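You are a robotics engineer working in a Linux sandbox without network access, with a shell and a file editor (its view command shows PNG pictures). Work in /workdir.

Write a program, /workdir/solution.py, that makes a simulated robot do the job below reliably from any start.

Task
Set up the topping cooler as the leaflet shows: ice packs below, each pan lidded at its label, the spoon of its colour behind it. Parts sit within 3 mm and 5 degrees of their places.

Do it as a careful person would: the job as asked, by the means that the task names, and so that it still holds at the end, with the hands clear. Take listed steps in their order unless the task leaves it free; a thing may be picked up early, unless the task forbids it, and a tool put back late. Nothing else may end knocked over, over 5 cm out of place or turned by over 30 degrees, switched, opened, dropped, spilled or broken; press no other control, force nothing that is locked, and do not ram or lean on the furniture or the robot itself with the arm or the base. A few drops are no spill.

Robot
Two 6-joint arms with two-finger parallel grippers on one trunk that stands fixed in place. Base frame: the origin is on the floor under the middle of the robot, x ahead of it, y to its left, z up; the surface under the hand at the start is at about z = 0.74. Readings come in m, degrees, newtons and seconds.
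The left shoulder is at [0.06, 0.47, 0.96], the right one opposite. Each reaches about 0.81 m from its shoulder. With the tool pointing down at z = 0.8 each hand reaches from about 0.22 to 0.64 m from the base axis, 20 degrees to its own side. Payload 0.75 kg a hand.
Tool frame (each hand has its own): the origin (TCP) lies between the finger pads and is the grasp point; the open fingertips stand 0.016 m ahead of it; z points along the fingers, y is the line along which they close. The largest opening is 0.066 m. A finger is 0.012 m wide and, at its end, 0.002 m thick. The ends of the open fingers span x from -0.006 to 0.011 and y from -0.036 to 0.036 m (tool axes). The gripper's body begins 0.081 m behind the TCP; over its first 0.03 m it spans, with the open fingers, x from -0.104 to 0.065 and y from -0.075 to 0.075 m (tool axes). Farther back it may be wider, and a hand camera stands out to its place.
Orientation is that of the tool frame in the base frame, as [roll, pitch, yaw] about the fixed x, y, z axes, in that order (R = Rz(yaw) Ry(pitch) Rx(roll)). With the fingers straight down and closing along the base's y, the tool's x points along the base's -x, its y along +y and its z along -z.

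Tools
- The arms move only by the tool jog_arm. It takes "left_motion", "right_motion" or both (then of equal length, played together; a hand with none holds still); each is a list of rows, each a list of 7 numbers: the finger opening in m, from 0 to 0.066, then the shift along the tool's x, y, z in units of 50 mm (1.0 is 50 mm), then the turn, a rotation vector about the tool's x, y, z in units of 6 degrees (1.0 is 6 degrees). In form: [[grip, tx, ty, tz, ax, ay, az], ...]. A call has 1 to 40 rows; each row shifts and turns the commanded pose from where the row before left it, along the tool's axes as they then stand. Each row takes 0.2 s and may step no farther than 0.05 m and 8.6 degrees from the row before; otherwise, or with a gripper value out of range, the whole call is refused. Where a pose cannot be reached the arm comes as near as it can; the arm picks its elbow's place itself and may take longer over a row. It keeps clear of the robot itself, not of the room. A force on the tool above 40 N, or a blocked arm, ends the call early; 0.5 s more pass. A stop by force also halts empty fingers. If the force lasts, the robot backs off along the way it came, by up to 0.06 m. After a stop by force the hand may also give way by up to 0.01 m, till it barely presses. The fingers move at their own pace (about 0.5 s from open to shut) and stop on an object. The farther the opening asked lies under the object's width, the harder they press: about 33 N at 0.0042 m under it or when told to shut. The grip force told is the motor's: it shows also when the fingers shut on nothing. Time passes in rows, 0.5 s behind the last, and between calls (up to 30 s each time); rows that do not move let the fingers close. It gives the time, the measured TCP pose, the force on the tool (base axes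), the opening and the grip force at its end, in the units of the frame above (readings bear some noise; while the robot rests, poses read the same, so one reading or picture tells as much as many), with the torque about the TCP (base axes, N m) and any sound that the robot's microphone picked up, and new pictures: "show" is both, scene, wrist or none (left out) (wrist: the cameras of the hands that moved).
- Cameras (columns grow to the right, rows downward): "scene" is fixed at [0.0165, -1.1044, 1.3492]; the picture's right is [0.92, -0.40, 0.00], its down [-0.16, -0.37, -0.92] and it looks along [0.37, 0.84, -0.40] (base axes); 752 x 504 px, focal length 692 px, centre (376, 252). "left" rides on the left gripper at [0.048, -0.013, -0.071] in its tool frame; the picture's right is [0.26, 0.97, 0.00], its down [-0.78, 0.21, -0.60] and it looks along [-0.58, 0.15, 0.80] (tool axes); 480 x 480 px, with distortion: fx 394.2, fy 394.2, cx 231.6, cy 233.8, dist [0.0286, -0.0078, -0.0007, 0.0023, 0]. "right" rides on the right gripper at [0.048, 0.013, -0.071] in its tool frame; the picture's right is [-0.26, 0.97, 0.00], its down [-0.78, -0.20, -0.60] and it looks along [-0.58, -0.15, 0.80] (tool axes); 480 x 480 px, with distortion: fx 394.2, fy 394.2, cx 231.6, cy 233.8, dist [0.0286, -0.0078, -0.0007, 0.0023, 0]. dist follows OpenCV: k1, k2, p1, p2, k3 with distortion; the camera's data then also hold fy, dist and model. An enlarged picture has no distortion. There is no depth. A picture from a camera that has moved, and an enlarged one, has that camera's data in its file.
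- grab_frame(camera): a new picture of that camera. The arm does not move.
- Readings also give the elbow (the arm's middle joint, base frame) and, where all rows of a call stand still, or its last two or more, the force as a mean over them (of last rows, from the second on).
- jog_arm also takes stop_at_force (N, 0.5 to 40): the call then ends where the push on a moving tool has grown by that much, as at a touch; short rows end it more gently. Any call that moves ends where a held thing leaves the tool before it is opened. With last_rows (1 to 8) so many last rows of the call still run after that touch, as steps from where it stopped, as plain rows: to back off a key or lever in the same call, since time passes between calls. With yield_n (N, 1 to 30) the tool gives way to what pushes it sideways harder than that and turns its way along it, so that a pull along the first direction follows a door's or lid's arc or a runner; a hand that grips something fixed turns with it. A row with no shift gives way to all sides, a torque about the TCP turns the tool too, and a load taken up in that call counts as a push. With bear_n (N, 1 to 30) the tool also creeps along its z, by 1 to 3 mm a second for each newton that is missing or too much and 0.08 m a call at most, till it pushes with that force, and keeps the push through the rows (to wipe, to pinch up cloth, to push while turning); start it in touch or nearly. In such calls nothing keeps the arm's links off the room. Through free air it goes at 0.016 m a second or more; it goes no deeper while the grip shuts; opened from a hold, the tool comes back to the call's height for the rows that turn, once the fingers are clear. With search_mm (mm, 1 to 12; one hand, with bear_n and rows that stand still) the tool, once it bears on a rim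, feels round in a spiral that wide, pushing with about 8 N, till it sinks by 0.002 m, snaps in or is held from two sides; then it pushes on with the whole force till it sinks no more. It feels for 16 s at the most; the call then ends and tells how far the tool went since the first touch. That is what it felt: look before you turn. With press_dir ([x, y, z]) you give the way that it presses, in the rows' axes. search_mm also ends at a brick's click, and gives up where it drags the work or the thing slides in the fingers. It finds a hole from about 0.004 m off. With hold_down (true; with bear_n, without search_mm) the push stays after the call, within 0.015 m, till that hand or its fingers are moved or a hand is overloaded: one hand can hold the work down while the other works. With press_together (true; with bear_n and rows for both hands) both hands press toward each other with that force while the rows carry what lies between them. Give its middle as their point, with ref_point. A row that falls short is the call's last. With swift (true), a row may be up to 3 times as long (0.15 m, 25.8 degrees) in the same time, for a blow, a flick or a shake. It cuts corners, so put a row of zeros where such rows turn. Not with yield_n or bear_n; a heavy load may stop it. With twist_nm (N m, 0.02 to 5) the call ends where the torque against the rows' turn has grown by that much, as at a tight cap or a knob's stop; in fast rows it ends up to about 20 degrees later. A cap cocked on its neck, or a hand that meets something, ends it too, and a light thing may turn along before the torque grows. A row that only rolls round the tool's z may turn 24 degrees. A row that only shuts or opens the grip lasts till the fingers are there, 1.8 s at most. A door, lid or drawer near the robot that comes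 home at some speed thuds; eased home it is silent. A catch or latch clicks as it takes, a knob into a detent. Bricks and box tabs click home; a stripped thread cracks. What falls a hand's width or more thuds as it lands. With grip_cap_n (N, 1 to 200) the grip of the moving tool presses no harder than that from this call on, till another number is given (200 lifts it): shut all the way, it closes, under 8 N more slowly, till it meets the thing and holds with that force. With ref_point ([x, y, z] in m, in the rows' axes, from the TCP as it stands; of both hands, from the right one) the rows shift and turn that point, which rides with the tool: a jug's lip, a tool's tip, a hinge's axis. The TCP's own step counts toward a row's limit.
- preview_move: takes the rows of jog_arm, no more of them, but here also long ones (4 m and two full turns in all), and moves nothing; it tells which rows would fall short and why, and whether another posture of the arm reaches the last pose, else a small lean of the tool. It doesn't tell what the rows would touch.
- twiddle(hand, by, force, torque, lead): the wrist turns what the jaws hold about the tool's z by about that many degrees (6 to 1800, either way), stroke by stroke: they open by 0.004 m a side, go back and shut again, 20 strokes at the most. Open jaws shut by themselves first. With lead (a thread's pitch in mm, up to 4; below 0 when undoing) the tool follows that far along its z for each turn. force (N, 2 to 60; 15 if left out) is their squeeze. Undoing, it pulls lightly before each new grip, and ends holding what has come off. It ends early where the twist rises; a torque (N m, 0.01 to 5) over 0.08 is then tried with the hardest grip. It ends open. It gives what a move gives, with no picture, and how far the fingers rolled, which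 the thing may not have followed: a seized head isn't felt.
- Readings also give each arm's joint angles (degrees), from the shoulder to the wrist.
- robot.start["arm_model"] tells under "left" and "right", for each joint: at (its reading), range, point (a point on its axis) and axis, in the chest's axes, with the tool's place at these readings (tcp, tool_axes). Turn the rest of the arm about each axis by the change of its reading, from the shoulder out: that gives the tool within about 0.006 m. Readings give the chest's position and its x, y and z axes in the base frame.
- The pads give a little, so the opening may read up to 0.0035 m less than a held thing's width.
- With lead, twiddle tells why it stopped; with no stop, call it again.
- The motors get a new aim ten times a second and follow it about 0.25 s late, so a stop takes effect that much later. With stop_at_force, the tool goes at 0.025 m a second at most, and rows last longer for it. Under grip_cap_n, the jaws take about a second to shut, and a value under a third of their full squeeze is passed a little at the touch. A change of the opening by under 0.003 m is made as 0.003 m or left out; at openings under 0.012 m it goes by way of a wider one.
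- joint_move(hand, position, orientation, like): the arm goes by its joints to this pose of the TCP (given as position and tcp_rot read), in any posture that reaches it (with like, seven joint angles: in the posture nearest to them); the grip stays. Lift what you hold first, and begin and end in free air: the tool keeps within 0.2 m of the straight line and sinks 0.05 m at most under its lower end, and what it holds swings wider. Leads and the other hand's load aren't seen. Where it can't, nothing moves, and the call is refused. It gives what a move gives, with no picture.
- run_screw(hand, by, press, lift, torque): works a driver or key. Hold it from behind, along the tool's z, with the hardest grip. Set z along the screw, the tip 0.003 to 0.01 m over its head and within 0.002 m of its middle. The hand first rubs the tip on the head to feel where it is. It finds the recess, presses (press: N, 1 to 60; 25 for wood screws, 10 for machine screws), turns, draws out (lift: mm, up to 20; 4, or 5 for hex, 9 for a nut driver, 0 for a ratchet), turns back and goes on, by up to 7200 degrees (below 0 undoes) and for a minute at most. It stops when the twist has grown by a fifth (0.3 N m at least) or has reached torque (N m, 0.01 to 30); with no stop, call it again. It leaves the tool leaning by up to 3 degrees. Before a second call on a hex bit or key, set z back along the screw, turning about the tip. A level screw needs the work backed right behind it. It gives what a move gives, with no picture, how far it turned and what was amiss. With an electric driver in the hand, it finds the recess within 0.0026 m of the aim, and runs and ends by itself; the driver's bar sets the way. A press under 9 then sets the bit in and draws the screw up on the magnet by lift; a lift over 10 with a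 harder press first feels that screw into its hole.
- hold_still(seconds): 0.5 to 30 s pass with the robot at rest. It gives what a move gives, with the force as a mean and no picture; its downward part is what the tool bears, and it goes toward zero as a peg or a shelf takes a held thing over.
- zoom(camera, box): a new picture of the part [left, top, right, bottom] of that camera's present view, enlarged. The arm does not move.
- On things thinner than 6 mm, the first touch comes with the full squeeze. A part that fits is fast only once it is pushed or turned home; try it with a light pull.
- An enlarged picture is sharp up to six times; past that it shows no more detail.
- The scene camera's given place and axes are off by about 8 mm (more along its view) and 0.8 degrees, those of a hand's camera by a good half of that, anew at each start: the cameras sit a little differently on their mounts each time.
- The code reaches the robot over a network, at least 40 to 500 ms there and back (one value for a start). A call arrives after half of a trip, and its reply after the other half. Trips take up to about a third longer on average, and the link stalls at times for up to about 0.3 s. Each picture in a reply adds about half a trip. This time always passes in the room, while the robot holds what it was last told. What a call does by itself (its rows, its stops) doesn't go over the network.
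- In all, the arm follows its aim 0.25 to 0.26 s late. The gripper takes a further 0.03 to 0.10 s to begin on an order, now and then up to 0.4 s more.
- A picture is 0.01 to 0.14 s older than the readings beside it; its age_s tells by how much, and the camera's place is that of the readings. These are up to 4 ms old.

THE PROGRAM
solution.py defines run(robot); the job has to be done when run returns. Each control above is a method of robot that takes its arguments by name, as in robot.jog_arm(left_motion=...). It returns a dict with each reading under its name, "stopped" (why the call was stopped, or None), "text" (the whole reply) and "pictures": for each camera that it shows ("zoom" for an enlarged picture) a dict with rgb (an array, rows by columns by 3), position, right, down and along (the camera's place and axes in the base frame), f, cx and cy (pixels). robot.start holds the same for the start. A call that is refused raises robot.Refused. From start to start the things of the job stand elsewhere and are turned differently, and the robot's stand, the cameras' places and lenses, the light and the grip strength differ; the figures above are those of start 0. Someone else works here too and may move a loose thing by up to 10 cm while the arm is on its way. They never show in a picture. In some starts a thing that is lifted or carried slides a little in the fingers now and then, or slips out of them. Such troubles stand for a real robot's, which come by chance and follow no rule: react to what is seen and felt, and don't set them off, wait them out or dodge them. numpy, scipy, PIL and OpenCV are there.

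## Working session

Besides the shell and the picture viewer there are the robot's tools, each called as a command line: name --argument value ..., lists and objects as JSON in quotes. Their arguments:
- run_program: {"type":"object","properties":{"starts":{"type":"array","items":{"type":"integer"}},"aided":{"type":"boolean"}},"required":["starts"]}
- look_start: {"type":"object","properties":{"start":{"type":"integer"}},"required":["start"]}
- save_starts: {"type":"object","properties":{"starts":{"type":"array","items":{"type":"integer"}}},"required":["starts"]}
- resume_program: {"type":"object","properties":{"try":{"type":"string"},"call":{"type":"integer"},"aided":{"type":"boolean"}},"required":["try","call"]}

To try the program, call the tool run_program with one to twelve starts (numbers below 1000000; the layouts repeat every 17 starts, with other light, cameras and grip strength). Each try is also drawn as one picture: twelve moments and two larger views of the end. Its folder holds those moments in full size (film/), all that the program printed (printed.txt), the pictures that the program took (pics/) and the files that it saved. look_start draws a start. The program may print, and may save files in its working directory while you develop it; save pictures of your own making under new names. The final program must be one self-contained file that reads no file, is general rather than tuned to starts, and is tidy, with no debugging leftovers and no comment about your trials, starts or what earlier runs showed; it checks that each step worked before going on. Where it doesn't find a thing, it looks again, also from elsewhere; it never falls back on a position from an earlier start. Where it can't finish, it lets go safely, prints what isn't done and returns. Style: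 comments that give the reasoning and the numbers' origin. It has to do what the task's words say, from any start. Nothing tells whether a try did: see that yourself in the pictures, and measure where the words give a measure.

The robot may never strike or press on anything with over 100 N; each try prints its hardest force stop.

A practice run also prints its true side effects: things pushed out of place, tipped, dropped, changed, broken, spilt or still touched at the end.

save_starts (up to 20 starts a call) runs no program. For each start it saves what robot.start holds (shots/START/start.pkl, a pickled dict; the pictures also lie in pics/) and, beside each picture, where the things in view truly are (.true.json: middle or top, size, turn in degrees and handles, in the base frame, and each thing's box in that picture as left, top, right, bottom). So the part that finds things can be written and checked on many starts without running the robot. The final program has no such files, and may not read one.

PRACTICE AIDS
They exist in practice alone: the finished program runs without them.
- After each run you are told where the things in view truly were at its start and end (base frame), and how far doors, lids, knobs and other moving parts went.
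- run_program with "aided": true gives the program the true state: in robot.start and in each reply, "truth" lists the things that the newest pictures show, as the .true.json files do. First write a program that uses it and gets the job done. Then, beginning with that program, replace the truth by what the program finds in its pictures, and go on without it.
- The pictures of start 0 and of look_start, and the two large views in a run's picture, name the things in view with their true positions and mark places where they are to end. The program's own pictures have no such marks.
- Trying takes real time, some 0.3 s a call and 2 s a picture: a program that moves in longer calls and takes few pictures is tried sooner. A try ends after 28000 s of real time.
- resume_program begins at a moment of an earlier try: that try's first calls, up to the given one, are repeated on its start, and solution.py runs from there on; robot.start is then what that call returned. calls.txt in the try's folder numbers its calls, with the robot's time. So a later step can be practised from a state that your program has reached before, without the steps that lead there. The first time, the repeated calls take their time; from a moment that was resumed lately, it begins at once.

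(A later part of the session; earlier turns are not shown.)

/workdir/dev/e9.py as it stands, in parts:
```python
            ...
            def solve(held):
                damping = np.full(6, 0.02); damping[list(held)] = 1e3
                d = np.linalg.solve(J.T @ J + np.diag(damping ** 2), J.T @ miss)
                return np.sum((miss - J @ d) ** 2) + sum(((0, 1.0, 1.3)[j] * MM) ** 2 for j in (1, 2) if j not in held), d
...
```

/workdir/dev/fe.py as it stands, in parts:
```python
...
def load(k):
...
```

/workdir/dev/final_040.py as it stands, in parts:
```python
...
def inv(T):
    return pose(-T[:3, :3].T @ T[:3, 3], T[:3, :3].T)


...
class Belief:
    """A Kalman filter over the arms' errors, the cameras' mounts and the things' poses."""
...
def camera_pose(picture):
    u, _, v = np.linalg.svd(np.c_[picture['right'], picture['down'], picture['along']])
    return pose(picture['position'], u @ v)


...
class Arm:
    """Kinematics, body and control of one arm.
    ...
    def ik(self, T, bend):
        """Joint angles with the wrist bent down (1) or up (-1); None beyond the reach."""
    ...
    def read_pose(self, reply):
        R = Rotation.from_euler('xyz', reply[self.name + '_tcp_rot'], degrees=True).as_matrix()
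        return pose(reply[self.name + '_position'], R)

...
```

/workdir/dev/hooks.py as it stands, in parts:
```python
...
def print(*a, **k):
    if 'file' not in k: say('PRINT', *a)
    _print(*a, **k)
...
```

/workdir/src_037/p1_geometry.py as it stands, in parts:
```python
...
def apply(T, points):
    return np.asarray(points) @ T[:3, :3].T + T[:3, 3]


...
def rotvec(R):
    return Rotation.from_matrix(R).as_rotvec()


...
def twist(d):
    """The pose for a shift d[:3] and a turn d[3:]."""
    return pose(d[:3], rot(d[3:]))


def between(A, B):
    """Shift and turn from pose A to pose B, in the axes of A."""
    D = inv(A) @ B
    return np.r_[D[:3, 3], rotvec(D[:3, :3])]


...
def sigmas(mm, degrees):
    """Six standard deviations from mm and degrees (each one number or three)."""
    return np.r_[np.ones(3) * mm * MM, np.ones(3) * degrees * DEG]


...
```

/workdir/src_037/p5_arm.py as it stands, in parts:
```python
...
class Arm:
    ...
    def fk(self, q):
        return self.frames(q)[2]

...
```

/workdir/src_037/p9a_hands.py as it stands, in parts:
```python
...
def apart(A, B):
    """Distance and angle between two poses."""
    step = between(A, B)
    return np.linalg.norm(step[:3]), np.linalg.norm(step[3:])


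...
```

```bash
cd /workdir && sed -n '959,1022p;1225,1282p' runs/041_start118/log.txt | grep -vE "picture|ice pack|  off" | cut -c1-170
```

```text
leg call 775 t=1288 lid right g=0.0 at [ 0.628 -0.222  0.769] c=0.0 tilt=29F q=[  26   45   76  -12   30 -160] -> seat [ 0.524 -0.038  0.831] c=0.4 tilt=28F q=[  50   50 
      move 776 right 23 [  50.   49.   51.  -24.   64. -122.] [-0.5  0.2 -0.7 -0.4  0.1  0.1]
    see cooler True s161:0.61 r- r- s161:0.61 s161:0.61 r- r- s161:0.61 s161:0.61 r- r- s161:0.61 [-0.   0.   0.2 -0.  -0.  -0. ]
    see red pan True r52:0.89 [-0. -0.  0.  0. -0.  0.]
    see brown pan True r19:0.49 [ 0.   0.1 -0.   0.  -0.  -0.1]
    see lid True r31:0.62 [-0.  -0.2 -0.1 -0.   0.  -0. ]
    see lid True r76:0.74 s40:0.46 s40:0.55 r76:0.74 r76:0.74 s40:0.46 s40:0.78 r77:0.72 [-0.7  0.   0.6 -0.   1.5  0.1]
      settle 780 [10.   2.   1.8] [-0.5  1.2 -1.9  0.1  0.4 -1. ]
      settle 781 [3.4 0.9] [-0.4  1.2 -2.   0.1  0.5 -1. ]
    see cooler True s172:0.63 r12:0.89 r12:0.89 s171:0.63 s172:0.63 r12:0.89 r12:0.89 s172:0.63 s172:0.63 r12:0.89 r16:0.79 s173:0.63 [-0.   0.   0.1  0.  -0.  -0. ]
    see red pan True r68:0.76 [-0.   0.1 -0.   0.1  0.  -0. ]
    see brown pan True r19:0.51 [-0.  -0.1  0.  -0.  -0.  -0.1]
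    see lid True r18:0.89 [ 0.  0.  0. -0.  0. -0.]
    see lid True r78:0.73 s44:0.59 s44:0.59 r76:0.76 r77:0.76 s44:0.58 s44:0.59 r76:0.76 r77:0.76 s44:0.57 s44:0.83 r78:0.73 [ 0.   0.   0.   0.1 -0.1  0. ]
      settle 785 [3.  2.4 0.8] [-0.4  1.1 -1.6  0.   0.4 -1. ]
      settle 786 [3.6 0.7] [-0.4  1.  -1.6  0.1  0.4 -1. ]
      settle 786 [0.7] [-0.4  1.  -1.6  0.1  0.4 -1. ]
    see cooler True s202:0.62 r14:0.83 r13:0.84 s194:0.61 s202:0.62 r12:0.90 r12:0.90 s202:0.62 s202:0.62 r12:0.90 r12:0.90 s202:0.62 [-0.1 -0.   0.1  0.   0.  -0. ]
    see red pan True r73:0.78 [ 0.3  0.1 -0.   0.  -0.  -0. ]
    see brown pan True r19:0.65 [-0.  -0.  -0.   0.  -0.  -0.1]
    see lid True r18:0.89 [ 0. -0.  0. -0.  0. -0.]
    see lid True r78:0.75 s44:0.85 [0.  0.  0.  0.1 0.  0. ]
      settle 788 [2.9] [-0.4  1.  -1.6  0.1  0.4 -1. ]
      settle 790 [2.9 4.2 1. ] [-0.4  1.1 -1.5  0.1  0.5 -1.1]
    see cooler True s198:0.62 r13:0.90 r12:0.89 s200:0.62 s198:0.62 r12:0.89 r12:0.89 s199:0.62 s198:0.62 r12:0.89 r12:0.89 s196:0.61 [ 0.   0.1 -0.1 -0.   0.  -0. ]
    see red pan True r70:0.80 [ 0.1  0.1 -0.   0.  -0.  -0. ]
    see brown pan True r19:0.64 [-0.  -0.1  0.  -0.  -0.  -0. ]
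    see lid True r18:0.88 [ 0.   0.1  0.   0.  -0.   0. ]
    see lid True r77:0.78 s44:0.91 [-0.   0.  -0.1  0.   0.   0. ]
      settle 792 [3.4] [-0.4  1.1 -1.5  0.1  0.5 -1.1]
      settle 795 [3.4 1.4 1.3 1. ] [-0.4  1.  -1.2  0.1  0.4 -1. ]
    see cooler True s184:0.60 r12:0.90 r12:0.90 s184:0.60 s184:0.60 r15:0.84 r17:0.83 s185:0.60 s184:0.60 r12:0.90 r12:0.90 s182:0.60 [ 0.1  0.1 -0.1 -0.   0.  -0. ]
    see red pan True r69:0.81 [ 0.1  0.  -0.   0.   0.   0. ]
    see brown pan True r19:0.65 [-0.  -0.1  0.  -0.   0.  -0. ]
    see lid True r18:0.89 [-0.   0.1 -0.   0.  -0.   0. ]
    see lid True r76:0.77 s44:0.75 [ 0.   0.  -0.1  0.1 -0.1 -0. ]
      settle 797 [2.8] [-0.4  1.  -1.2  0.1  0.4 -1. ]
      move 802 right 44 [ 30.  41.  47.  32.  67. 123.] [ 0.2  0.7 -0.4  0.4  0.6  0.5]
    see cooler True s148:0.63 r208:0.74 r208:0.74 s149:0.63 s149:0.63 r208:0.74 r208:0.74 s140:0.62 [ 0.3  0.2 -0.2 -0.   0.   0. ]
    see lid True s- r82:0.85 [-0.  -0.3 -0.2 -0.  -0.   0.1]
    see lid True s32:0.84 r80:0.76 [ 0.2  0.2 -0.1  0.  -0.1  0.3]
    see red pan True s- r100:0.83 [0.3 0.2 0.  0.  0.  0.2]
    see brown pan True s21:0.62 r- r- s21:0.62 [-1.   0.1 -0.   0.   0.   0.2]
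    see frame True s- r78:0.91 [ 0.2 -0.5 -0.  -0.  -0.   0.2]
  OFF right lid [-0.1 -3.1 -0.2] 0.3 TRUE (array([ 0., -3.,  0.]), 0.0, 0)
leg call 929 t=1514 lid right g=0.0 at [ 0.64  -0.328  0.771] c=0.0 tilt=50F q=[  19   40  100 -121   17  -46] -> seat [0.523 0.043 0.83 ] c=2.2 tilt=50F q=[  60   63   3
      move 930 right 37 [  60.   61.   38.  -49.   61. -104.] [ 0.  -0.4  1.5 -1.5 -0.1  1.5]
    see cooler True s60:0.64 r17:0.86 [ 0.1 -0.   0.1 -0.   0.  -0. ]
    see lid True r22:0.74 [-0.  0. -0.  0.  0.  0.]
    see lid True r89:0.85 s39:0.49 [-0.1  0.   0.2 -0.1  0.2  0.2]
      settle 937 [8.9 3.9 3.  3.4 5.  3.4] [-0.1  1.  -1.3  0.2  0.2 -1.1]
      settle 938 [4.1 1.2] [-0.2  1.  -1.3  0.4  0.1 -1.3]
    see cooler True s140:0.61 r31:0.89 [-0.1 -0.  -0.   0.  -0.  -0. ]
    see frame True r12:0.90 [-0.  0.  0. -0. -0. -0.]
    see lid True r21:0.71 [-0.   0.1 -0.   0.   0.  -0. ]
    see lid True r89:0.88 s40:0.57 [ 0.1  0.1 -0.1  0.1 -0.1  0.1]
      settle 952 [3.5 1.5 2.8 2.5 4.  1.8 7.  3.4 3.6 1.3 1.8 3.3 1.1] [-0.2  0.6 -0.7 -0.  -0.  -1. ]
      settle 954 [3.5 2.5 0.8] [-0.3  0.5 -0.3 -0.1 -0.2 -0.8]
      settle 954 [0.8] [-0.3  0.5 -0.3 -0.1 -0.2 -0.8]
    see cooler True s157:0.61 r43:0.63 r43:0.63 s157:0.61 s157:0.61 r43:0.63 r43:0.63 s157:0.61 s157:0.61 r44:0.63 r43:0.63 s157:0.61 [ 0.   0.   0.1  0.   0.  -0. ]
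    see lid True r21:0.88 [-0.  0. -0. -0. -0. -0.]
    see lid True r90:0.90 s42:0.73 [ 0.1  0.1  0.1  0.1 -0.3  0.2]
      settle 956 [3.3] [-0.3  0.5 -0.3 -0.1 -0.2 -0.8]
      settle 961 [3.3 2.  1.2 1.7 1.5 1.4] [-0.3  0.7 -0.8  0.2  0.  -0.9]
    see cooler True s157:0.61 r34:0.90 [-0.  0.  0.  0.  0. -0.]
    see blue pan True r20:0.52 [-0.  0. -0.  0.  0.  0.]
    see lid True r20:0.88 [-0.  0. -0. -0. -0. -0.]
    see lid True r91:0.89 s41:0.60 [ 0.   0.1  0.   0.1 -0.1  0.2]
      settle 963 [4.2] [-0.3  0.7 -0.8  0.2  0.  -0.9]
      settle 966 [4.2 1.5 3.2 0.9] [-0.3  0.7 -0.7  0.2  0.  -1. ]
    see cooler True s158:0.61 r32:0.89 [-0. -0.  0. -0. -0.  0.]
    see blue pan True r20:0.50 [-0.  0.  0. -0.  0.  0.]
    see lid True r20:0.88 [-0.  0. -0. -0.  0.  0.]
    see lid True r90:0.89 s41:0.58 [ 0.   0.   0.  -0.  -0.1  0.1]
      settle 968 [3.8] [-0.3  0.7 -0.7  0.2  0.  -1. ]
      move 973 right 43 [ 30.  42.  47.  32.  67. 123.] [-0.1  1.  -1.1  0.7  0.9  0.4]
    see cooler True s150:0.63 r195:0.75 r194:0.75 s150:0.63 s150:0.63 r194:0.74 r194:0.75 s150:0.63 [-0.   0.  -0.   0.   0.   0.1]
    see lid True s- r83:0.85 [-0.1 -0.2 -0.1 -0.1 -0.  -0. ]
    see lid True s- r79:0.81 [ 0.4 -0.3 -0.  -0.  -0.   0.1]
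    see lid True s34:0.86 r81:0.81 [ 0.1 -0.   0.  -0.  -0.   0. ]
    see brown pan True s26:0.84 r- [-0.2 -0.  -0.  -0.  -0.   0.1]
    see frame True s- r80:0.92 [-0.  -0.2  0.  -0.  -0.   0. ]
  OFF right lid [-2.8 -2.8 -0. ] 0.1 TRUE (array([-3., -2.,  0.]), 0.0, 0)
```

```bash
cd /workdir && cat > dev/fix1.py <<'EOF'
import sys, pickle, numpy as np
sys.path.insert(0,'/workdir/dev')
import importlib.util
spec=importlib.util.spec_from_file_location('S','/workdir/dev/final_040.py'); S=importlib.util.module_from_spec(spec); spec.loader.exec_module(S)
np.set_printoptions(precision=2, suppress=True, linewidth=200)
def calls(folder):
    f=open(f'/workdir/runs/{folder}/calls.pkl','rb'); start=pickle.load(f); out=[]
    while True:
        try: out.append(pickle.load(f))
        except EOFError: break
    return start,out
if __name__=='__main__':
    start,cs=calls(sys.argv[1]); a,b=int(sys.argv[2]),int(sys.argv[3]); name=sys.argv[4]
    class R: pass
    r=R(); r.start=start
    arm=S.Arm(r,S.Belief(),name)
    for n,(kind,kw,rep) in enumerate(cs,1):
        if not a<=n<=b: continue
        line=f'{n} {kind} {kw.get("camera","")} '
        if name+'_position' in rep:
            T=arm.read_pose(rep); q=arm.ik(T,np.sign(rep[name+'_joint angles'][5]))
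            line+=f't={rep["time_s"]:.1f} read {T[:3,3]*1000} q {q/S.DEG} F {rep[name+"_contact_force"]}'
        p=(rep.get('pictures') or {}).get(name)
        if p is not None:
            T=S.camera_pose(p)@S.inv(arm.given_mount); q=arm.ik(T,1)
            line+=f'         pic  {T[:3,3]*1000} q {q/S.DEG} age {p.get("age_s")}'
        print(line)
EOF
python3 dev/fix1.py 041_start118 780 800 right; python3 dev/fix1.py 041_start118 952 971 right
```

```text
780 jog_arm  t=1299.3 read [514.4 -39.7 871.4] q [  49.84   48.84   53.68  -23.79   59.78 -120.68] F [-3.3, -2.6, -0.2]
781 jog_arm  t=1300.5 read [515.9 -39.7 864.3] q [  49.67   49.51   53.76  -23.76   58.99 -120.58] F [-3.3, -3.3, 0.4]
782 grab_frame right          pic  [514.7  -41.24 864.09] q [  49.62   49.02   54.68  -23.68   58.59 -120.49] age 0.023
783 zoom scene 
784 jog_arm  t=1303.8 read [517.3 -38.3 866.4] q [  49.62   49.56   53.33  -23.66   58.9  -120.37] F [0.8, 0.8, -3.9]
785 jog_arm  t=1304.9 read [515.5 -39.3 866.5] q [  49.74   49.4    53.53  -23.74   59.35 -120.2 ] F [3.3, 2.9, -1.8]
786 jog_arm  t=1306.0 read [514.9 -38.7 859. ] q [  49.86   50.14   53.55  -24.     58.99 -120.14] F [-2.5, -3.0, 1.7]
787 grab_frame right          pic  [513.36 -40.21 858.34] q [  49.83   49.62   54.64  -23.93   58.47 -120.02] age 0.031
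788 zoom scene 
789 jog_arm  t=1309.0 read [516.5 -36.8 864. ] q [  49.82   49.76   53.48  -23.98   58.51 -119.83] F [3.8, 4.1, -2.8]
790 jog_arm  t=1310.1 read [514.7 -40.1 858.5] q [  49.82   49.73   54.5   -24.3    58.33 -119.75] F [4.0, 4.2, 2.4]
791 grab_frame right          pic  [513.08 -41.44 858.22] q [  49.83   49.29   55.36  -24.26   58.05 -119.57] age 0.037
792 zoom scene 
793 jog_arm  t=1313.0 read [515.4 -38.9 859.1] q [  49.83   49.77   54.39  -24.31   58.05 -119.77] F [2.3, 3.1, -0.9]
794 jog_arm  t=1314.2 read [514.4 -39.8 861.3] q [  49.83   49.34   54.74  -24.22   58.21 -119.75] F [6.6, 7.7, -2.3]
795 jog_arm  t=1315.3 read [515.9 -39.7 859.7] q [  49.72   50.05   53.6   -23.95   58.95 -119.78] F [-6.5, -7.2, -0.3]
796 grab_frame right          pic  [514.67 -41.4  859.32] q [  49.65   49.55   54.58  -23.84   58.53 -119.65] age 0.04
797 zoom scene 
798 jog_arm  t=1318.3 read [516.9 -40.2 859.9] q [  49.63   50.06   53.56  -24.02   58.89 -119.83] F [-3.7, -4.6, 1.0]
799 jog_arm  t=1319.9 read [519.3 -39.  888.2] q [  49.49   48.78   50.57  -23.01   62.34 -121.68] F [2.8, 3.2, -1.1]
800 jog_arm  t=1321.4 read [517.6 -40.4 919. ] q [  49.48   46.81   48.35  -22.1    66.06 -123.88] F [2.1, 1.5, -2.3]
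952 jog_arm  t=1546.4 read [507.4  39.3 858. ] q [  59.4    62.13   38.5   -46.96   59.45 -102.78] F [0.3, 0.4, -3.7]
953 jog_arm  t=1547.6 read [508.   39.8 855.1] q [  59.36   62.5    38.32  -46.99   59.17 -102.87] F [-1.1, -1.7, 2.0]
954 jog_arm  t=1548.7 read [507.6  38.8 850.6] q [  59.42   63.3    37.5   -46.94   59.93 -102.8 ] F [0.4, 1.9, 2.2]
955 grab_frame right          pic  [505.96  37.39 849.9 ] q [  59.44   62.52   39.09  -47.08   59.39 -102.14] age 0.05
956 zoom scene 
957 jog_arm  t=1551.7 read [508.3  40.  850.7] q [  59.37   63.34   37.44  -46.94   59.49 -102.84] F [3.1, 6.1, -1.1]
958 jog_arm  t=1552.8 read [507.3  38.2 853.1] q [  59.34   62.46   38.64  -46.86   59.37 -102.63] F [6.7, 10.7, -3.4]
959 jog_arm  t=1553.9 read [506.7  37.5 850.1] q [  59.4    62.18   39.93  -47.64   58.6  -101.63] F [-0.5, -3.0, -1.1]
960 jog_arm  t=1555.1 read [506.8  37.5 850.2] q [  59.39   62.32   39.57  -47.46   58.84 -101.59] F [-5.6, -6.6, 2.2]
961 jog_arm  t=1556.2 read [506.8  37.5 850.3] q [  59.38   62.29   39.63  -47.47   58.8  -101.51] F [-3.6, -6.3, 1.6]
962 grab_frame right          pic  [505.29  36.32 849.67] q [  59.41   61.6    41.06  -47.64   58.27 -100.88] age 0.048
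963 zoom scene 
964 jog_arm  t=1558.4 read [508.2  38.7 850.5] q [  59.28   62.3    39.69  -47.63   58.13 -100.65] F [3.2, 6.1, 3.2]
965 jog_arm  t=1559.5 read [507.9  39.1 855.2] q [  59.33   61.83   39.76  -47.55   58.29 -100.85] F [4.5, 7.7, -2.2]
966 jog_arm  t=1560.6 read [506.8  38.2 850.7] q [  59.37   62.43   39.17  -47.09   58.96 -101.44] F [-5.9, -8.8, 2.1]
967 grab_frame right          pic  [505.21  36.78 849.9 ] q [  59.4    61.68   40.78  -47.35   58.36 -100.72] age 0.025
968 zoom scene 
969 jog_arm  t=1563.6 read [506.9  38.3 850.7] q [  59.36   62.49   39.06  -47.07   58.99 -101.48] F [-1.7, -1.8, 1.5]
970 jog_arm  t=1565.1 read [507.4  39.2 880.2] q [  59.38   59.94   38.71  -46.36   60.28 -103.67] F [2.9, 5.4, -2.3]
971 jog_arm  t=1566.6 read [507.5  39.7 915.2] q [  59.37   58.58   34.6   -44.19   64.13 -108.32] F [-1.3, -2.4, -2.9]
```

```bash
cd /workdir && ls -d runs/*/calls.pkl | wc -l; ls -d runs/*/calls.pkl | tail -40 | tr '\n' ' '; cat > dev/fix2.py <<'EOF'
import sys; sys.path.insert(0,'/workdir/dev')
from fix1 import *
def data(folder):
    start,cs=calls(folder)
    class R: pass
    r=R(); r.start=start; out={}
    for name in ('left','right'):
        arm=S.Arm(r,S.Belief(),name); T0=arm.read_pose(start); last=T0; t=0; rows=[]; bend=1
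        for n,(kind,kw,rep) in enumerate(cs,1):
            if rep is None: continue
            if name+'_position' in rep: last=arm.read_pose(rep); t=rep['time_s']; bend=np.sign(rep[name+'_joint angles'][5]); ja=rep[name+'_joint angles']
            if kw.get('camera')==name:
                p=list(rep['pictures'].values())[0]
                if kind=='zoom': continue
                P=S.camera_pose(p)@S.inv(arm.given_mount); rows.append((n,t,last,P,bend,ja))
        out[name]=(T0,rows,arm.given_mount)
    return out
if __name__=='__main__':
  for folder in sys.argv[1:]:
    for name,(T0,rows,gm) in data(folder).items():
        d=np.array([P[:3,3]-T[:3,3] for n,t,T,P,*_ in rows])*1000
        a=np.array([S.rotvec(P[:3,:3]@T[:3,:3].T) for n,t,T,P,*_ in rows])/S.DEG
        A=np.concatenate([np.eye(3)-T[:3,:3]@T0[:3,:3].T for n,t,T,P,*_ in rows])
        b,*_=np.linalg.lstsq(A,d.ravel(),rcond=None); c,*_=np.linalg.lstsq(A,a.ravel(),rcond=None)
        print(folder,name,len(rows),'rms',np.sqrt((d**2).mean(0)),'max',np.linalg.norm(d,axis=1).max().round(1),'b',b,'res',(d.ravel()-A@b).reshape(-1,3).std(0),'| ang',np.sqrt((a**2).mean(0)),c,(a.ravel()-A@c).reshape(-1,3).std(0), gm[:3,3]*1000)
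EOF
python3 dev/fix2.py 041_start118 041_start117 041_start120 041_start103
```

```text
66
runs/024_start8/calls.pkl runs/024_start9/calls.pkl runs/025_start11/calls.pkl runs/025_start12/calls.pkl runs/025_start13/calls.pkl runs/025_start3/calls.pkl runs/025_start5/calls.pkl runs/025_start7/calls.pkl runs/026_start12/calls.pkl runs/026_start14/calls.pkl runs/026_start15/calls.pkl runs/026_start16/calls.pkl runs/026_start4/calls.pkl runs/026_start5/calls.pkl runs/027_start17/calls.pkl runs/027_start18/calls.pkl runs/027_start19/calls.pkl runs/027_start23/calls.pkl runs/027_start25/calls.pkl runs/027_start26/calls.pkl runs/030_start26/calls.pkl runs/031_start19/calls.pkl runs/032_start19/calls.pkl runs/033_start23/calls.pkl runs/034_start20/calls.pkl runs/034_start24/calls.pkl runs/034_start27/calls.pkl runs/034_start28/calls.pkl runs/034_start34/calls.pkl runs/034_start35/calls.pkl runs/035_start36/calls.pkl runs/035_start38/calls.pkl runs/035_start40/calls.pkl runs/035_start42/calls.pkl runs/035_start43/calls.pkl runs/035_start46/calls.pkl runs/041_start103/calls.pkl runs/041_start117/calls.pkl runs/041_start118/calls.pkl runs/041_start120/calls.pkl 041_start118 left 78 rms [0.81 0.71 0.39] max 1.9 b [-0.34 -0.46 -0.4 ] res [0.22 0.19 0.26] | ang [0.08 0.12 0.06] [-0.01  0.07  0.14] [0.04 0.05 0.05] [ 48.33 -13.32 -70.4 ]
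041_start118 right 180 rms [1.3  1.29 0.42] max 2.8 b [-0.6  -0.7  -0.69] res [0.17 0.18 0.28] | ang [0.07 0.14 0.04] [-0.01  0.07  0.13] [0.04 0.04 0.04] [ 49.03  12.12 -69.84]
041_start117 left 135 rms [0.38 0.37 0.26] max 1.0 b [ 0.3  -0.21 -0.39] res [0.19 0.18 0.23] | ang [0.06 0.11 0.08] [-0.02  0.07 -0.01] [0.04 0.04 0.04] [ 47.71 -12.89 -70.7 ]
041_start117 right 58 rms [0.72 0.79 0.41] max 2.3 b [ 0.57 -0.58 -0.64] res [0.21 0.19 0.22] | ang [0.1  0.07 0.06] [-0.04  0.05 -0.09] [0.04 0.05 0.04] [ 47.52  12.28 -70.6 ]
041_start120 left 71 rms [0.27 0.5  0.2 ] max 1.0 b [ 0.17 -0.31 -0.23] res [0.17 0.17 0.2 ] | ang [0.08 0.15 0.07] [ 0.03 -0.1  -0.05] [0.04 0.03 0.03] [ 48.11 -13.01 -70.58]
041_start120 right 141 rms [0.57 0.81 0.29] max 1.8 b [ 0.22 -0.61 -0.42] res [0.18 0.17 0.21] | ang [0.07 0.13 0.06] [ 0.03 -0.09 -0.06] [0.03 0.04 0.04] [ 47.92  12.17 -70.58]
041_start103 left 83 rms [0.31 0.56 0.22] max 1.6 b [ 0.21 -0.37 -0.19] res [0.19 0.21 0.21] | ang [0.09 0.13 0.05] [-0.02 -0.09  0.06] [0.05 0.06 0.03] [ 48.04 -13.07 -70.64]
041_start103 right 134 rms [0.57 1.03 0.29] max 1.9 b [ 0.16 -0.76 -0.44] res [0.22 0.19 0.22] | ang [0.07 0.12 0.05] [-0.   -0.08  0.07] [0.04 0.05 0.04] [ 48.12  11.87 -70.47]
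```

```bash
cd /workdir && cat > dev/fix3.py <<'EOF'
import sys; sys.path.insert(0,'/workdir/dev')
from fix2 import *
from multiprocessing import Pool
inv=S.inv
def one(folder):
    res=[]
    start,_=calls(folder)
    for name,(T0,rows,gm) in data(folder).items():
        class R: pass
        r=R(); r.start=start; arm=S.Arm(r,S.Belief(),name)
        fixq=np.zeros(6); Dt=np.eye(4); Db=np.eye(4); Ds=np.eye(4); prev=T0
        for n,t,T,P,bend,ja in rows:
            q=arm.ik(T,bend); qp=arm.ik(P,bend)
            if q is None or qp is None: continue
            def err(X):
                p=np.array([[0,0,0.0],[0.03,0,0.04],[0,0.04,0.03]]); return np.linalg.norm(S.apply(X,p)-S.apply(P,p),axis=1).max()*1000
            far=S.apart(prev,T)
            res.append((far[0]<0.06 and far[1]<0.1, err(T), err(arm.fk(q+fixq)), err(T@Dt), err(Db@T), err(T@Ds), *(np.array(S.apart(T,P))/(S.MM,S.DEG))))
            fixq=np.clip(qp-q,-0.3*S.DEG,0.3*S.DEG); Dt=inv(T)@P; Db=P@inv(T); prev=T
            close=far[0]<0.06 and far[1]<0.1
            Ds=Ds@S.twist(S.between(T@Ds,P)*(0.6 if close else 1))
    return np.array(res,float)
if __name__=='__main__':
    import glob
    fs=[f.split('/')[-2] for f in sorted(glob.glob('/workdir/runs/0[34]*/calls.pkl')) if f.split('/')[-2][:3] in('034','035','041')]
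    with Pool(4) as p: rs=p.map(one,fs)
    for f,r in zip(fs,rs):
        c=r[r[:,0]>0]; print(f,'near: p90 none/joint/tool/base/smooth',np.percentile(c[:,1:6],90,axis=0),'far p90',np.percentile(r[r[:,0]==0][:,1:6],90,axis=0),'max diff',r[:,6:].max(0))
    r=np.concatenate(rs)
    for nm,c in(('near',r[r[:,0]>0]),('far',r[r[:,0]==0])): print(nm,len(c),np.percentile(c[:,1:6],[50,90,99,100],axis=0))
EOF
nproc; timeout 550 python3 dev/fix3.py
```

```text
2
034_start20 near: p90 none/joint/tool/base/smooth [1.96 2.88 0.69 0.75 0.6 ] far p90 [1.78 2.5  1.78 1.9  1.79] max diff [2.26 0.42]
034_start24 near: p90 none/joint/tool/base/smooth [1.84 2.83 0.79 0.77 0.76] far p90 [1.73 2.29 1.46 1.85 1.44] max diff [3.73 0.68]
034_start27 near: p90 none/joint/tool/base/smooth [1.14 1.77 0.88 0.88 0.83] far p90 [0.94 2.1  1.05 1.54 1.03] max diff [1.67 0.45]
034_start28 near: p90 none/joint/tool/base/smooth [2.43 1.97 0.62 0.62 0.57] far p90 [2.07 2.2  1.74 2.11 1.74] max diff [3.19 0.44]
034_start34 near: p90 none/joint/tool/base/smooth [1.48 1.74 1.1  1.1  0.81] far p90 [1.35 1.67 1.34 1.37 1.34] max diff [2.79 0.27]
034_start35 near: p90 none/joint/tool/base/smooth [1.97 1.56 0.61 0.61 0.58] far p90 [1.78 2.7  1.69 1.79 1.73] max diff [2.29 0.38]
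035_start36 near: p90 none/joint/tool/base/smooth [1.21 2.7  0.52 0.53 0.51] far p90 [1.75 1.98 1.73 1.86 1.73] max diff [2.26 0.21]
035_start38 near: p90 none/joint/tool/base/smooth [2.1  2.87 0.61 0.62 0.61] far p90 [1.96 2.26 2.06 1.96 2.07] max diff [2.49 0.31]
035_start40 near: p90 none/joint/tool/base/smooth [1.4  1.55 0.64 0.66 0.62] far p90 [1.07 1.23 1.21 1.18 1.2 ] max diff [2.09 0.21]
035_start42 near: p90 none/joint/tool/base/smooth [1.32 2.75 0.59 0.6  0.54] far p90 [1.17 1.61 1.26 1.35 1.29] max diff [1.59 0.28]
035_start43 near: p90 none/joint/tool/base/smooth [2.16 2.71 0.72 0.72 0.67] far p90 [2.02 2.65 1.5  1.99 1.5 ] max diff [3.8  0.62]
035_start46 near: p90 none/joint/tool/base/smooth [1.58 1.37 0.83 0.84 0.72] far p90 [1.19 1.27 1.35 1.19 1.35] max diff [1.91 0.26]
041_start103 near: p90 none/joint/tool/base/smooth [1.65 2.22 0.85 0.88 0.78] far p90 [1.55 1.93 1.53 1.63 1.48] max diff [1.92 0.61]
041_start117 near: p90 none/joint/tool/base/smooth [1.45 1.15 0.75 0.77 0.71] far p90 [1.44 1.71 1.39 1.33 1.39] max diff [2.35 0.31]
041_start118 near: p90 none/joint/tool/base/smooth [2.29 3.27 0.76 0.77 0.68] far p90 [2.17 2.94 2.05 1.9  2.03] max diff [2.78 0.47]
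041_start120 near: p90 none/joint/tool/base/smooth [1.4  1.75 0.65 0.67 0.6 ] far p90 [1.29 1.72 1.29 1.38 1.29] max diff [1.81 0.4 ]
near 1664 [[1.09 0.55 0.4  0.4  0.36]
 [2.03 2.64 0.72 0.73 0.66]
 [2.51 3.79 1.79 1.83 1.6 ]
 [4.31 4.54 4.5  4.52 4.5 ]]
far 2394 [[0.63 0.76 0.64 0.7  0.63]
 [1.57 1.99 1.49 1.56 1.48]
 [2.26 3.14 2.3  2.32 2.26]
 [2.98 4.4  2.75 3.23 2.83]]
```

```bash
cd /workdir && sed -n 1,75p src/p1_geometry.py; cat > dev/fix4.py <<'EOF'
import sys, os, glob; sys.path.insert(0,'/workdir/dev')
from fix2 import *
inv=S.inv
fs=[f.split('/')[-2] for f in sorted(glob.glob('/workdir/runs/0[34]*/calls.pkl')) if f.split('/')[-2][:3] in('034','035','041')]
if not os.path.exists('/workdir/dev/fixdata.pkl'):
    pickle.dump({f:data(f) for f in fs},open('/workdir/dev/fixdata.pkl','wb'))
D=pickle.load(open('/workdir/dev/fixdata.pkl','rb'))
def Ad(T):
    R,p=T[:3,:3],T[:3,3]; return np.block([[R,np.cross(p,R.T).T],[np.zeros((3,3)),R]])
res=[]
for f,d in D.items():
  for name,(T0,rows,gm) in d.items():
    W=1/S.sigmas(0.2,0.04); N=np.diag(1/S.sigmas(1.5,0.15)**2); h=np.zeros(6); prev=T0; Dt=np.eye(4)
    N2=np.diag(1/np.r_[S.sigmas(1.5,0.15),S.sigmas(1,0.15)]**2); h2=np.zeros(12)
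    for n,t,T,P,bend,ja in rows:
        def err(X):
            p=np.array([[0,0,0.0],[0.03,0,0.04],[0,0.04,0.03]]); return np.linalg.norm(S.apply(X,p)-S.apply(P,p),axis=1).max()*1000
        A=Ad(inv(T))-Ad(inv(T0)); g=np.linalg.solve(N,h); far=S.apart(prev,T)
        A2=np.c_[Ad(inv(T)),np.eye(6)]; g2=np.linalg.solve(N2,h2)
        res.append((far[0]<0.06 and far[1]<0.1,err(T@Dt),err(T@S.twist(A@g)),err(T@S.twist(A2@g2))))
        r=S.between(T,P); N+=(A*W[:,None]).T@(A*W[:,None]); h+=(A*W[:,None]).T@(r*W); prev=T; Dt=inv(T)@P
        N2+=(A2*W[:,None]).T@(A2*W[:,None]); h2+=(A2*W[:,None]).T@(r*W)
r=np.array(res,float)
for nm,c in(('near',r[r[:,0]>0]),('far',r[r[:,0]==0])): print(nm,len(c),np.percentile(c[:,1:],[50,90,99,100],axis=0))
EOF
timeout 550 python3 dev/fix4.py
```

```text
"""Sets up the topping cooler in the leaflet's order: ice packs, frame, pans, lids, spoons.

The joint readings are off by degrees, while the parts have about a millimetre of play.  So the
program first calibrates both arms on the cooler, and from then on measures every part by fitting
its edges to the pictures: before it is taken, in the fingers, and after it is let go.  Neither arm
reaches all places; a part that has to change hands or grip is set down on a free spot in between.

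Lengths are in m and angles in rad, except in the drawings of the parts and the hand (mm).  The
parts' sizes were measured with the cameras; the robot's are those of its description.
"""
import copy
import itertools
from collections import namedtuple

import cv2
import numpy as np
from scipy.linalg import block_diag
from scipy.spatial import ConvexHull, cKDTree
from scipy.spatial.transform import Rotation

MM, DEG = 1e-3, np.pi / 180
TABLE = 0.74        # height of the counter
OPEN = 0.066        # widest opening of the fingers
UP = np.array([0.0, 0.0, 1.0])


class Trouble(Exception):
    """A step could not be done; the text says which."""


class Blocked(Trouble):
    """A hand does not get down to where it should."""


class Lost(Trouble):
    """A thing is not where it was thought to be."""

    def __init__(self, thing, how='is not where it was'):
        super().__init__(f'the {thing.name} {how}')
        self.thing = thing


# ---------------------------------------------------------------------------- poses

HALF_TURN = np.diag([-1.0, -1, 1, 1])       # about the upright axis
FACE_DOWN = np.diag([1.0, -1, -1, 1])       # half a turn about the long axis


def pose(position=(0, 0, 0), rotation=np.eye(3)):
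    T = np.eye(4)
    T[:3, :3], T[:3, 3] = rotation, position
    return T


def inv(T):
    return pose(-T[:3, :3].T @ T[:3, 3], T[:3, :3].T)


def apply(T, points):
    return np.asarray(points) @ T[:3, :3].T + T[:3, 3]


def unit(v):
    v = np.asarray(v, float)
    return v / np.maximum(np.linalg.norm(v, axis=-1, keepdims=True), 1e-12)


def rot(vector):
    return cv2.Rodrigues(np.asarray(vector, float))[0]


def rotvec(R):
    return Rotation.from_matrix(R).as_rotvec()


near 1664 [[0.4  0.41 0.32]
 [0.72 0.71 0.57]
 [1.79 1.47 1.45]
 [4.5  4.03 4.29]]
far 2394 [[0.64 0.39 0.31]
 [1.49 0.65 0.53]
 [2.3  1.21 1.02]
 [2.75 3.21 2.73]]
```

```bash
cd /workdir && cp -r src src_040 && sed -n 75,151p src/p1_geometry.py && grep -n "\.fix\b\|picture(" src/*.py && grep -n "hand_over(" src/*.py && grep -n "copy\." src/*.py
```

```text
def rot_y(a):
    c, s = np.cos(a), np.sin(a)
    return np.array([[c, 0, s], [0, 1, 0], [-s, 0, c]])


def rot_z(a):
    c, s = np.cos(a), np.sin(a)
    return np.array([[c, -s, 0], [s, c, 0], [0, 0, 1]])


def twist(d):
    """The pose for a shift d[:3] and a turn d[3:]."""
    return pose(d[:3], rot(d[3:]))


def between(A, B):
    """Shift and turn from pose A to pose B, in the axes of A."""
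    D = inv(A) @ B
    return np.r_[D[:3, 3], rotvec(D[:3, :3])]


def shifted(T, shift):
    return pose(T[:3, 3] + shift, T[:3, :3])


def on_table(x, y, yaw):
    return pose((x, y, TABLE), rot_z(yaw))


def yaw_of(T):
    return np.arctan2(-T[0, 1], T[1, 1])


def lean(heading, tilt):
    """Tool axes with the fingers down, then leaning by tilt toward heading; they close level."""
    return rot_z(heading) @ rot_y(-tilt) @ np.diag([-1.0, 1, -1])


def sigmas(mm, degrees):
    """Six standard deviations from mm and degrees (each one number or three)."""
    return np.r_[np.ones(3) * mm * MM, np.ones(3) * degrees * DEG]


def box_distance(points, boxes):
    """Signed distance of each point from the nearest of the boxes [[low, high], ...]."""
    d = np.abs(points[:, None] - boxes.mean(1)) - (boxes[:, 1] - boxes[:, 0]) / 2
    return (np.linalg.norm(np.maximum(d, 0), axis=2) + np.minimum(d.max(2), 0)).min(1)


def crossings(starts, rays, boxes):
    """For each ray and box, how many of its lengths the ray runs till it enters, and till it leaves."""
    rays = np.where(np.abs(rays) < 1e-9, 1e-9, rays)[:, None]
    a, b = (boxes[:, 0] - starts[:, None]) / rays, (boxes[:, 1] - starts[:, None]) / rays
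    return np.minimum(a, b).max(2), np.maximum(a, b).min(2)


def behind_boxes(points, eye, boxes, grow):
    """Which points are hidden from the eye by the boxes, each grown by that much."""
    boxes = boxes[((boxes[:, 1] - boxes[:, 0]) > -2 * grow).all(1)]
    enter, leave = crossings(points, eye - points, boxes + [[-grow], [grow]])
    return ((enter < leave) & (leave > 0) & (enter < 1)).any(1)


def corners(low, high):
    return np.array(list(itertools.product(*zip(low, high))), float).reshape(2, 2, 2, 3)


def skin(block, spacing):
    """Points on the faces of a block that is given by its 2 x 2 x 2 corners."""
    counts = [int(np.linalg.norm(np.diff(block, axis=k), axis=-1).max() / spacing) + 2 for k in range(3)]
    t = np.stack(np.meshgrid(*[np.linspace(0, 1, n) for n in counts]), -1).reshape(-1, 3)
    t = t[((t == 0) | (t == 1)).any(1)]
    w = np.stack([1 - t, t], -1)
    return np.einsum('ni,nj,nk,ijkx->nx', w[:, 0], w[:, 1], w[:, 2], block)


src/p5_arm.py:31:        self.sense, self.bias, self.fix = np.zeros((3, 6))
src/p5_arm.py:125:        joints = self.refined(self.read_pose(reply), rough) + self.fix
src/p5_arm.py:130:    def note_picture(self, picture):
src/p5_arm.py:134:        self.fix = np.clip(self.fix + joints - self.joints, -0.3 * DEG, 0.3 * DEG)
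src/p6_world.py:84:    def picture(self, camera, centre=None, width=None):
src/p6_world.py:96:            self.arms[camera].note_picture(picture)
src/p6_world.py:389:                views.append(self.picture(arm.name))
src/p7_search.py:272:    return world.picture('scene', apply(thing.pose(), thing.shape.middle), width)
src/p9a_hands.py:68:    views, doubts = [world.picture(arm.name)], (standing(2, 2) * share, standing(7, 7))
src/p9a_hands.py:82:    thing, views = arm.load, [world.picture(arm.name)]
src/p9a_hands.py:94:    views = look_down(world, arm, cooler, 0.18 * any(part.kind == 'spoon' for part in parts)) or [world.picture(arm.name)]
src/p9b_job.py:67:            first = world.picture('scene')
src/p6_world.py:61:    def hand_over(self, thing, holder, doubt, T=None):
src/p6_world.py:219:                self.hand_over(dropped, None, sigmas(1, 1))
src/p9a_hands.py:182:        world.hand_over(thing, None, standing(3, 3), on_table(*T[:2, 3], yaw_of(T)))
src/p9a_hands.py:194:    world.hand_over(thing, arm, sigmas(0.3, 0.3), squared(T, grip, tool))
src/p9a_hands.py:210:    world.hand_over(arm.load, holder, sigmas(0.5, 0.5))
src/p9a_hands.py:274:    world.hand_over(thing, cooler, sigmas(0.3, 0.2), rest)
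src/p9b_job.py:98:            world.hand_over(stand, None, standing(1, 0.5), stand.pose() @ HALF_TURN)
src/p9b_job.py:104:            world.hand_over(world.add('spoon', colour, T, sigmas(1, 1)), stand, sigmas(1, 1.5))
src/p9b_job.py:167:        world.hand_over(thing, None, sigmas(1, 1), NOWHERE)
src/p9b_job.py:178:            world.hand_over(thing, None, standing(1, 0.5), thing.pose() @ HALF_TURN)
src/p9b_job.py:182:                world.hand_over(thing, holder, sigmas(0.5, 0.7))
src/p7_search.py:305:    mean = copy.copy(views[0])
```

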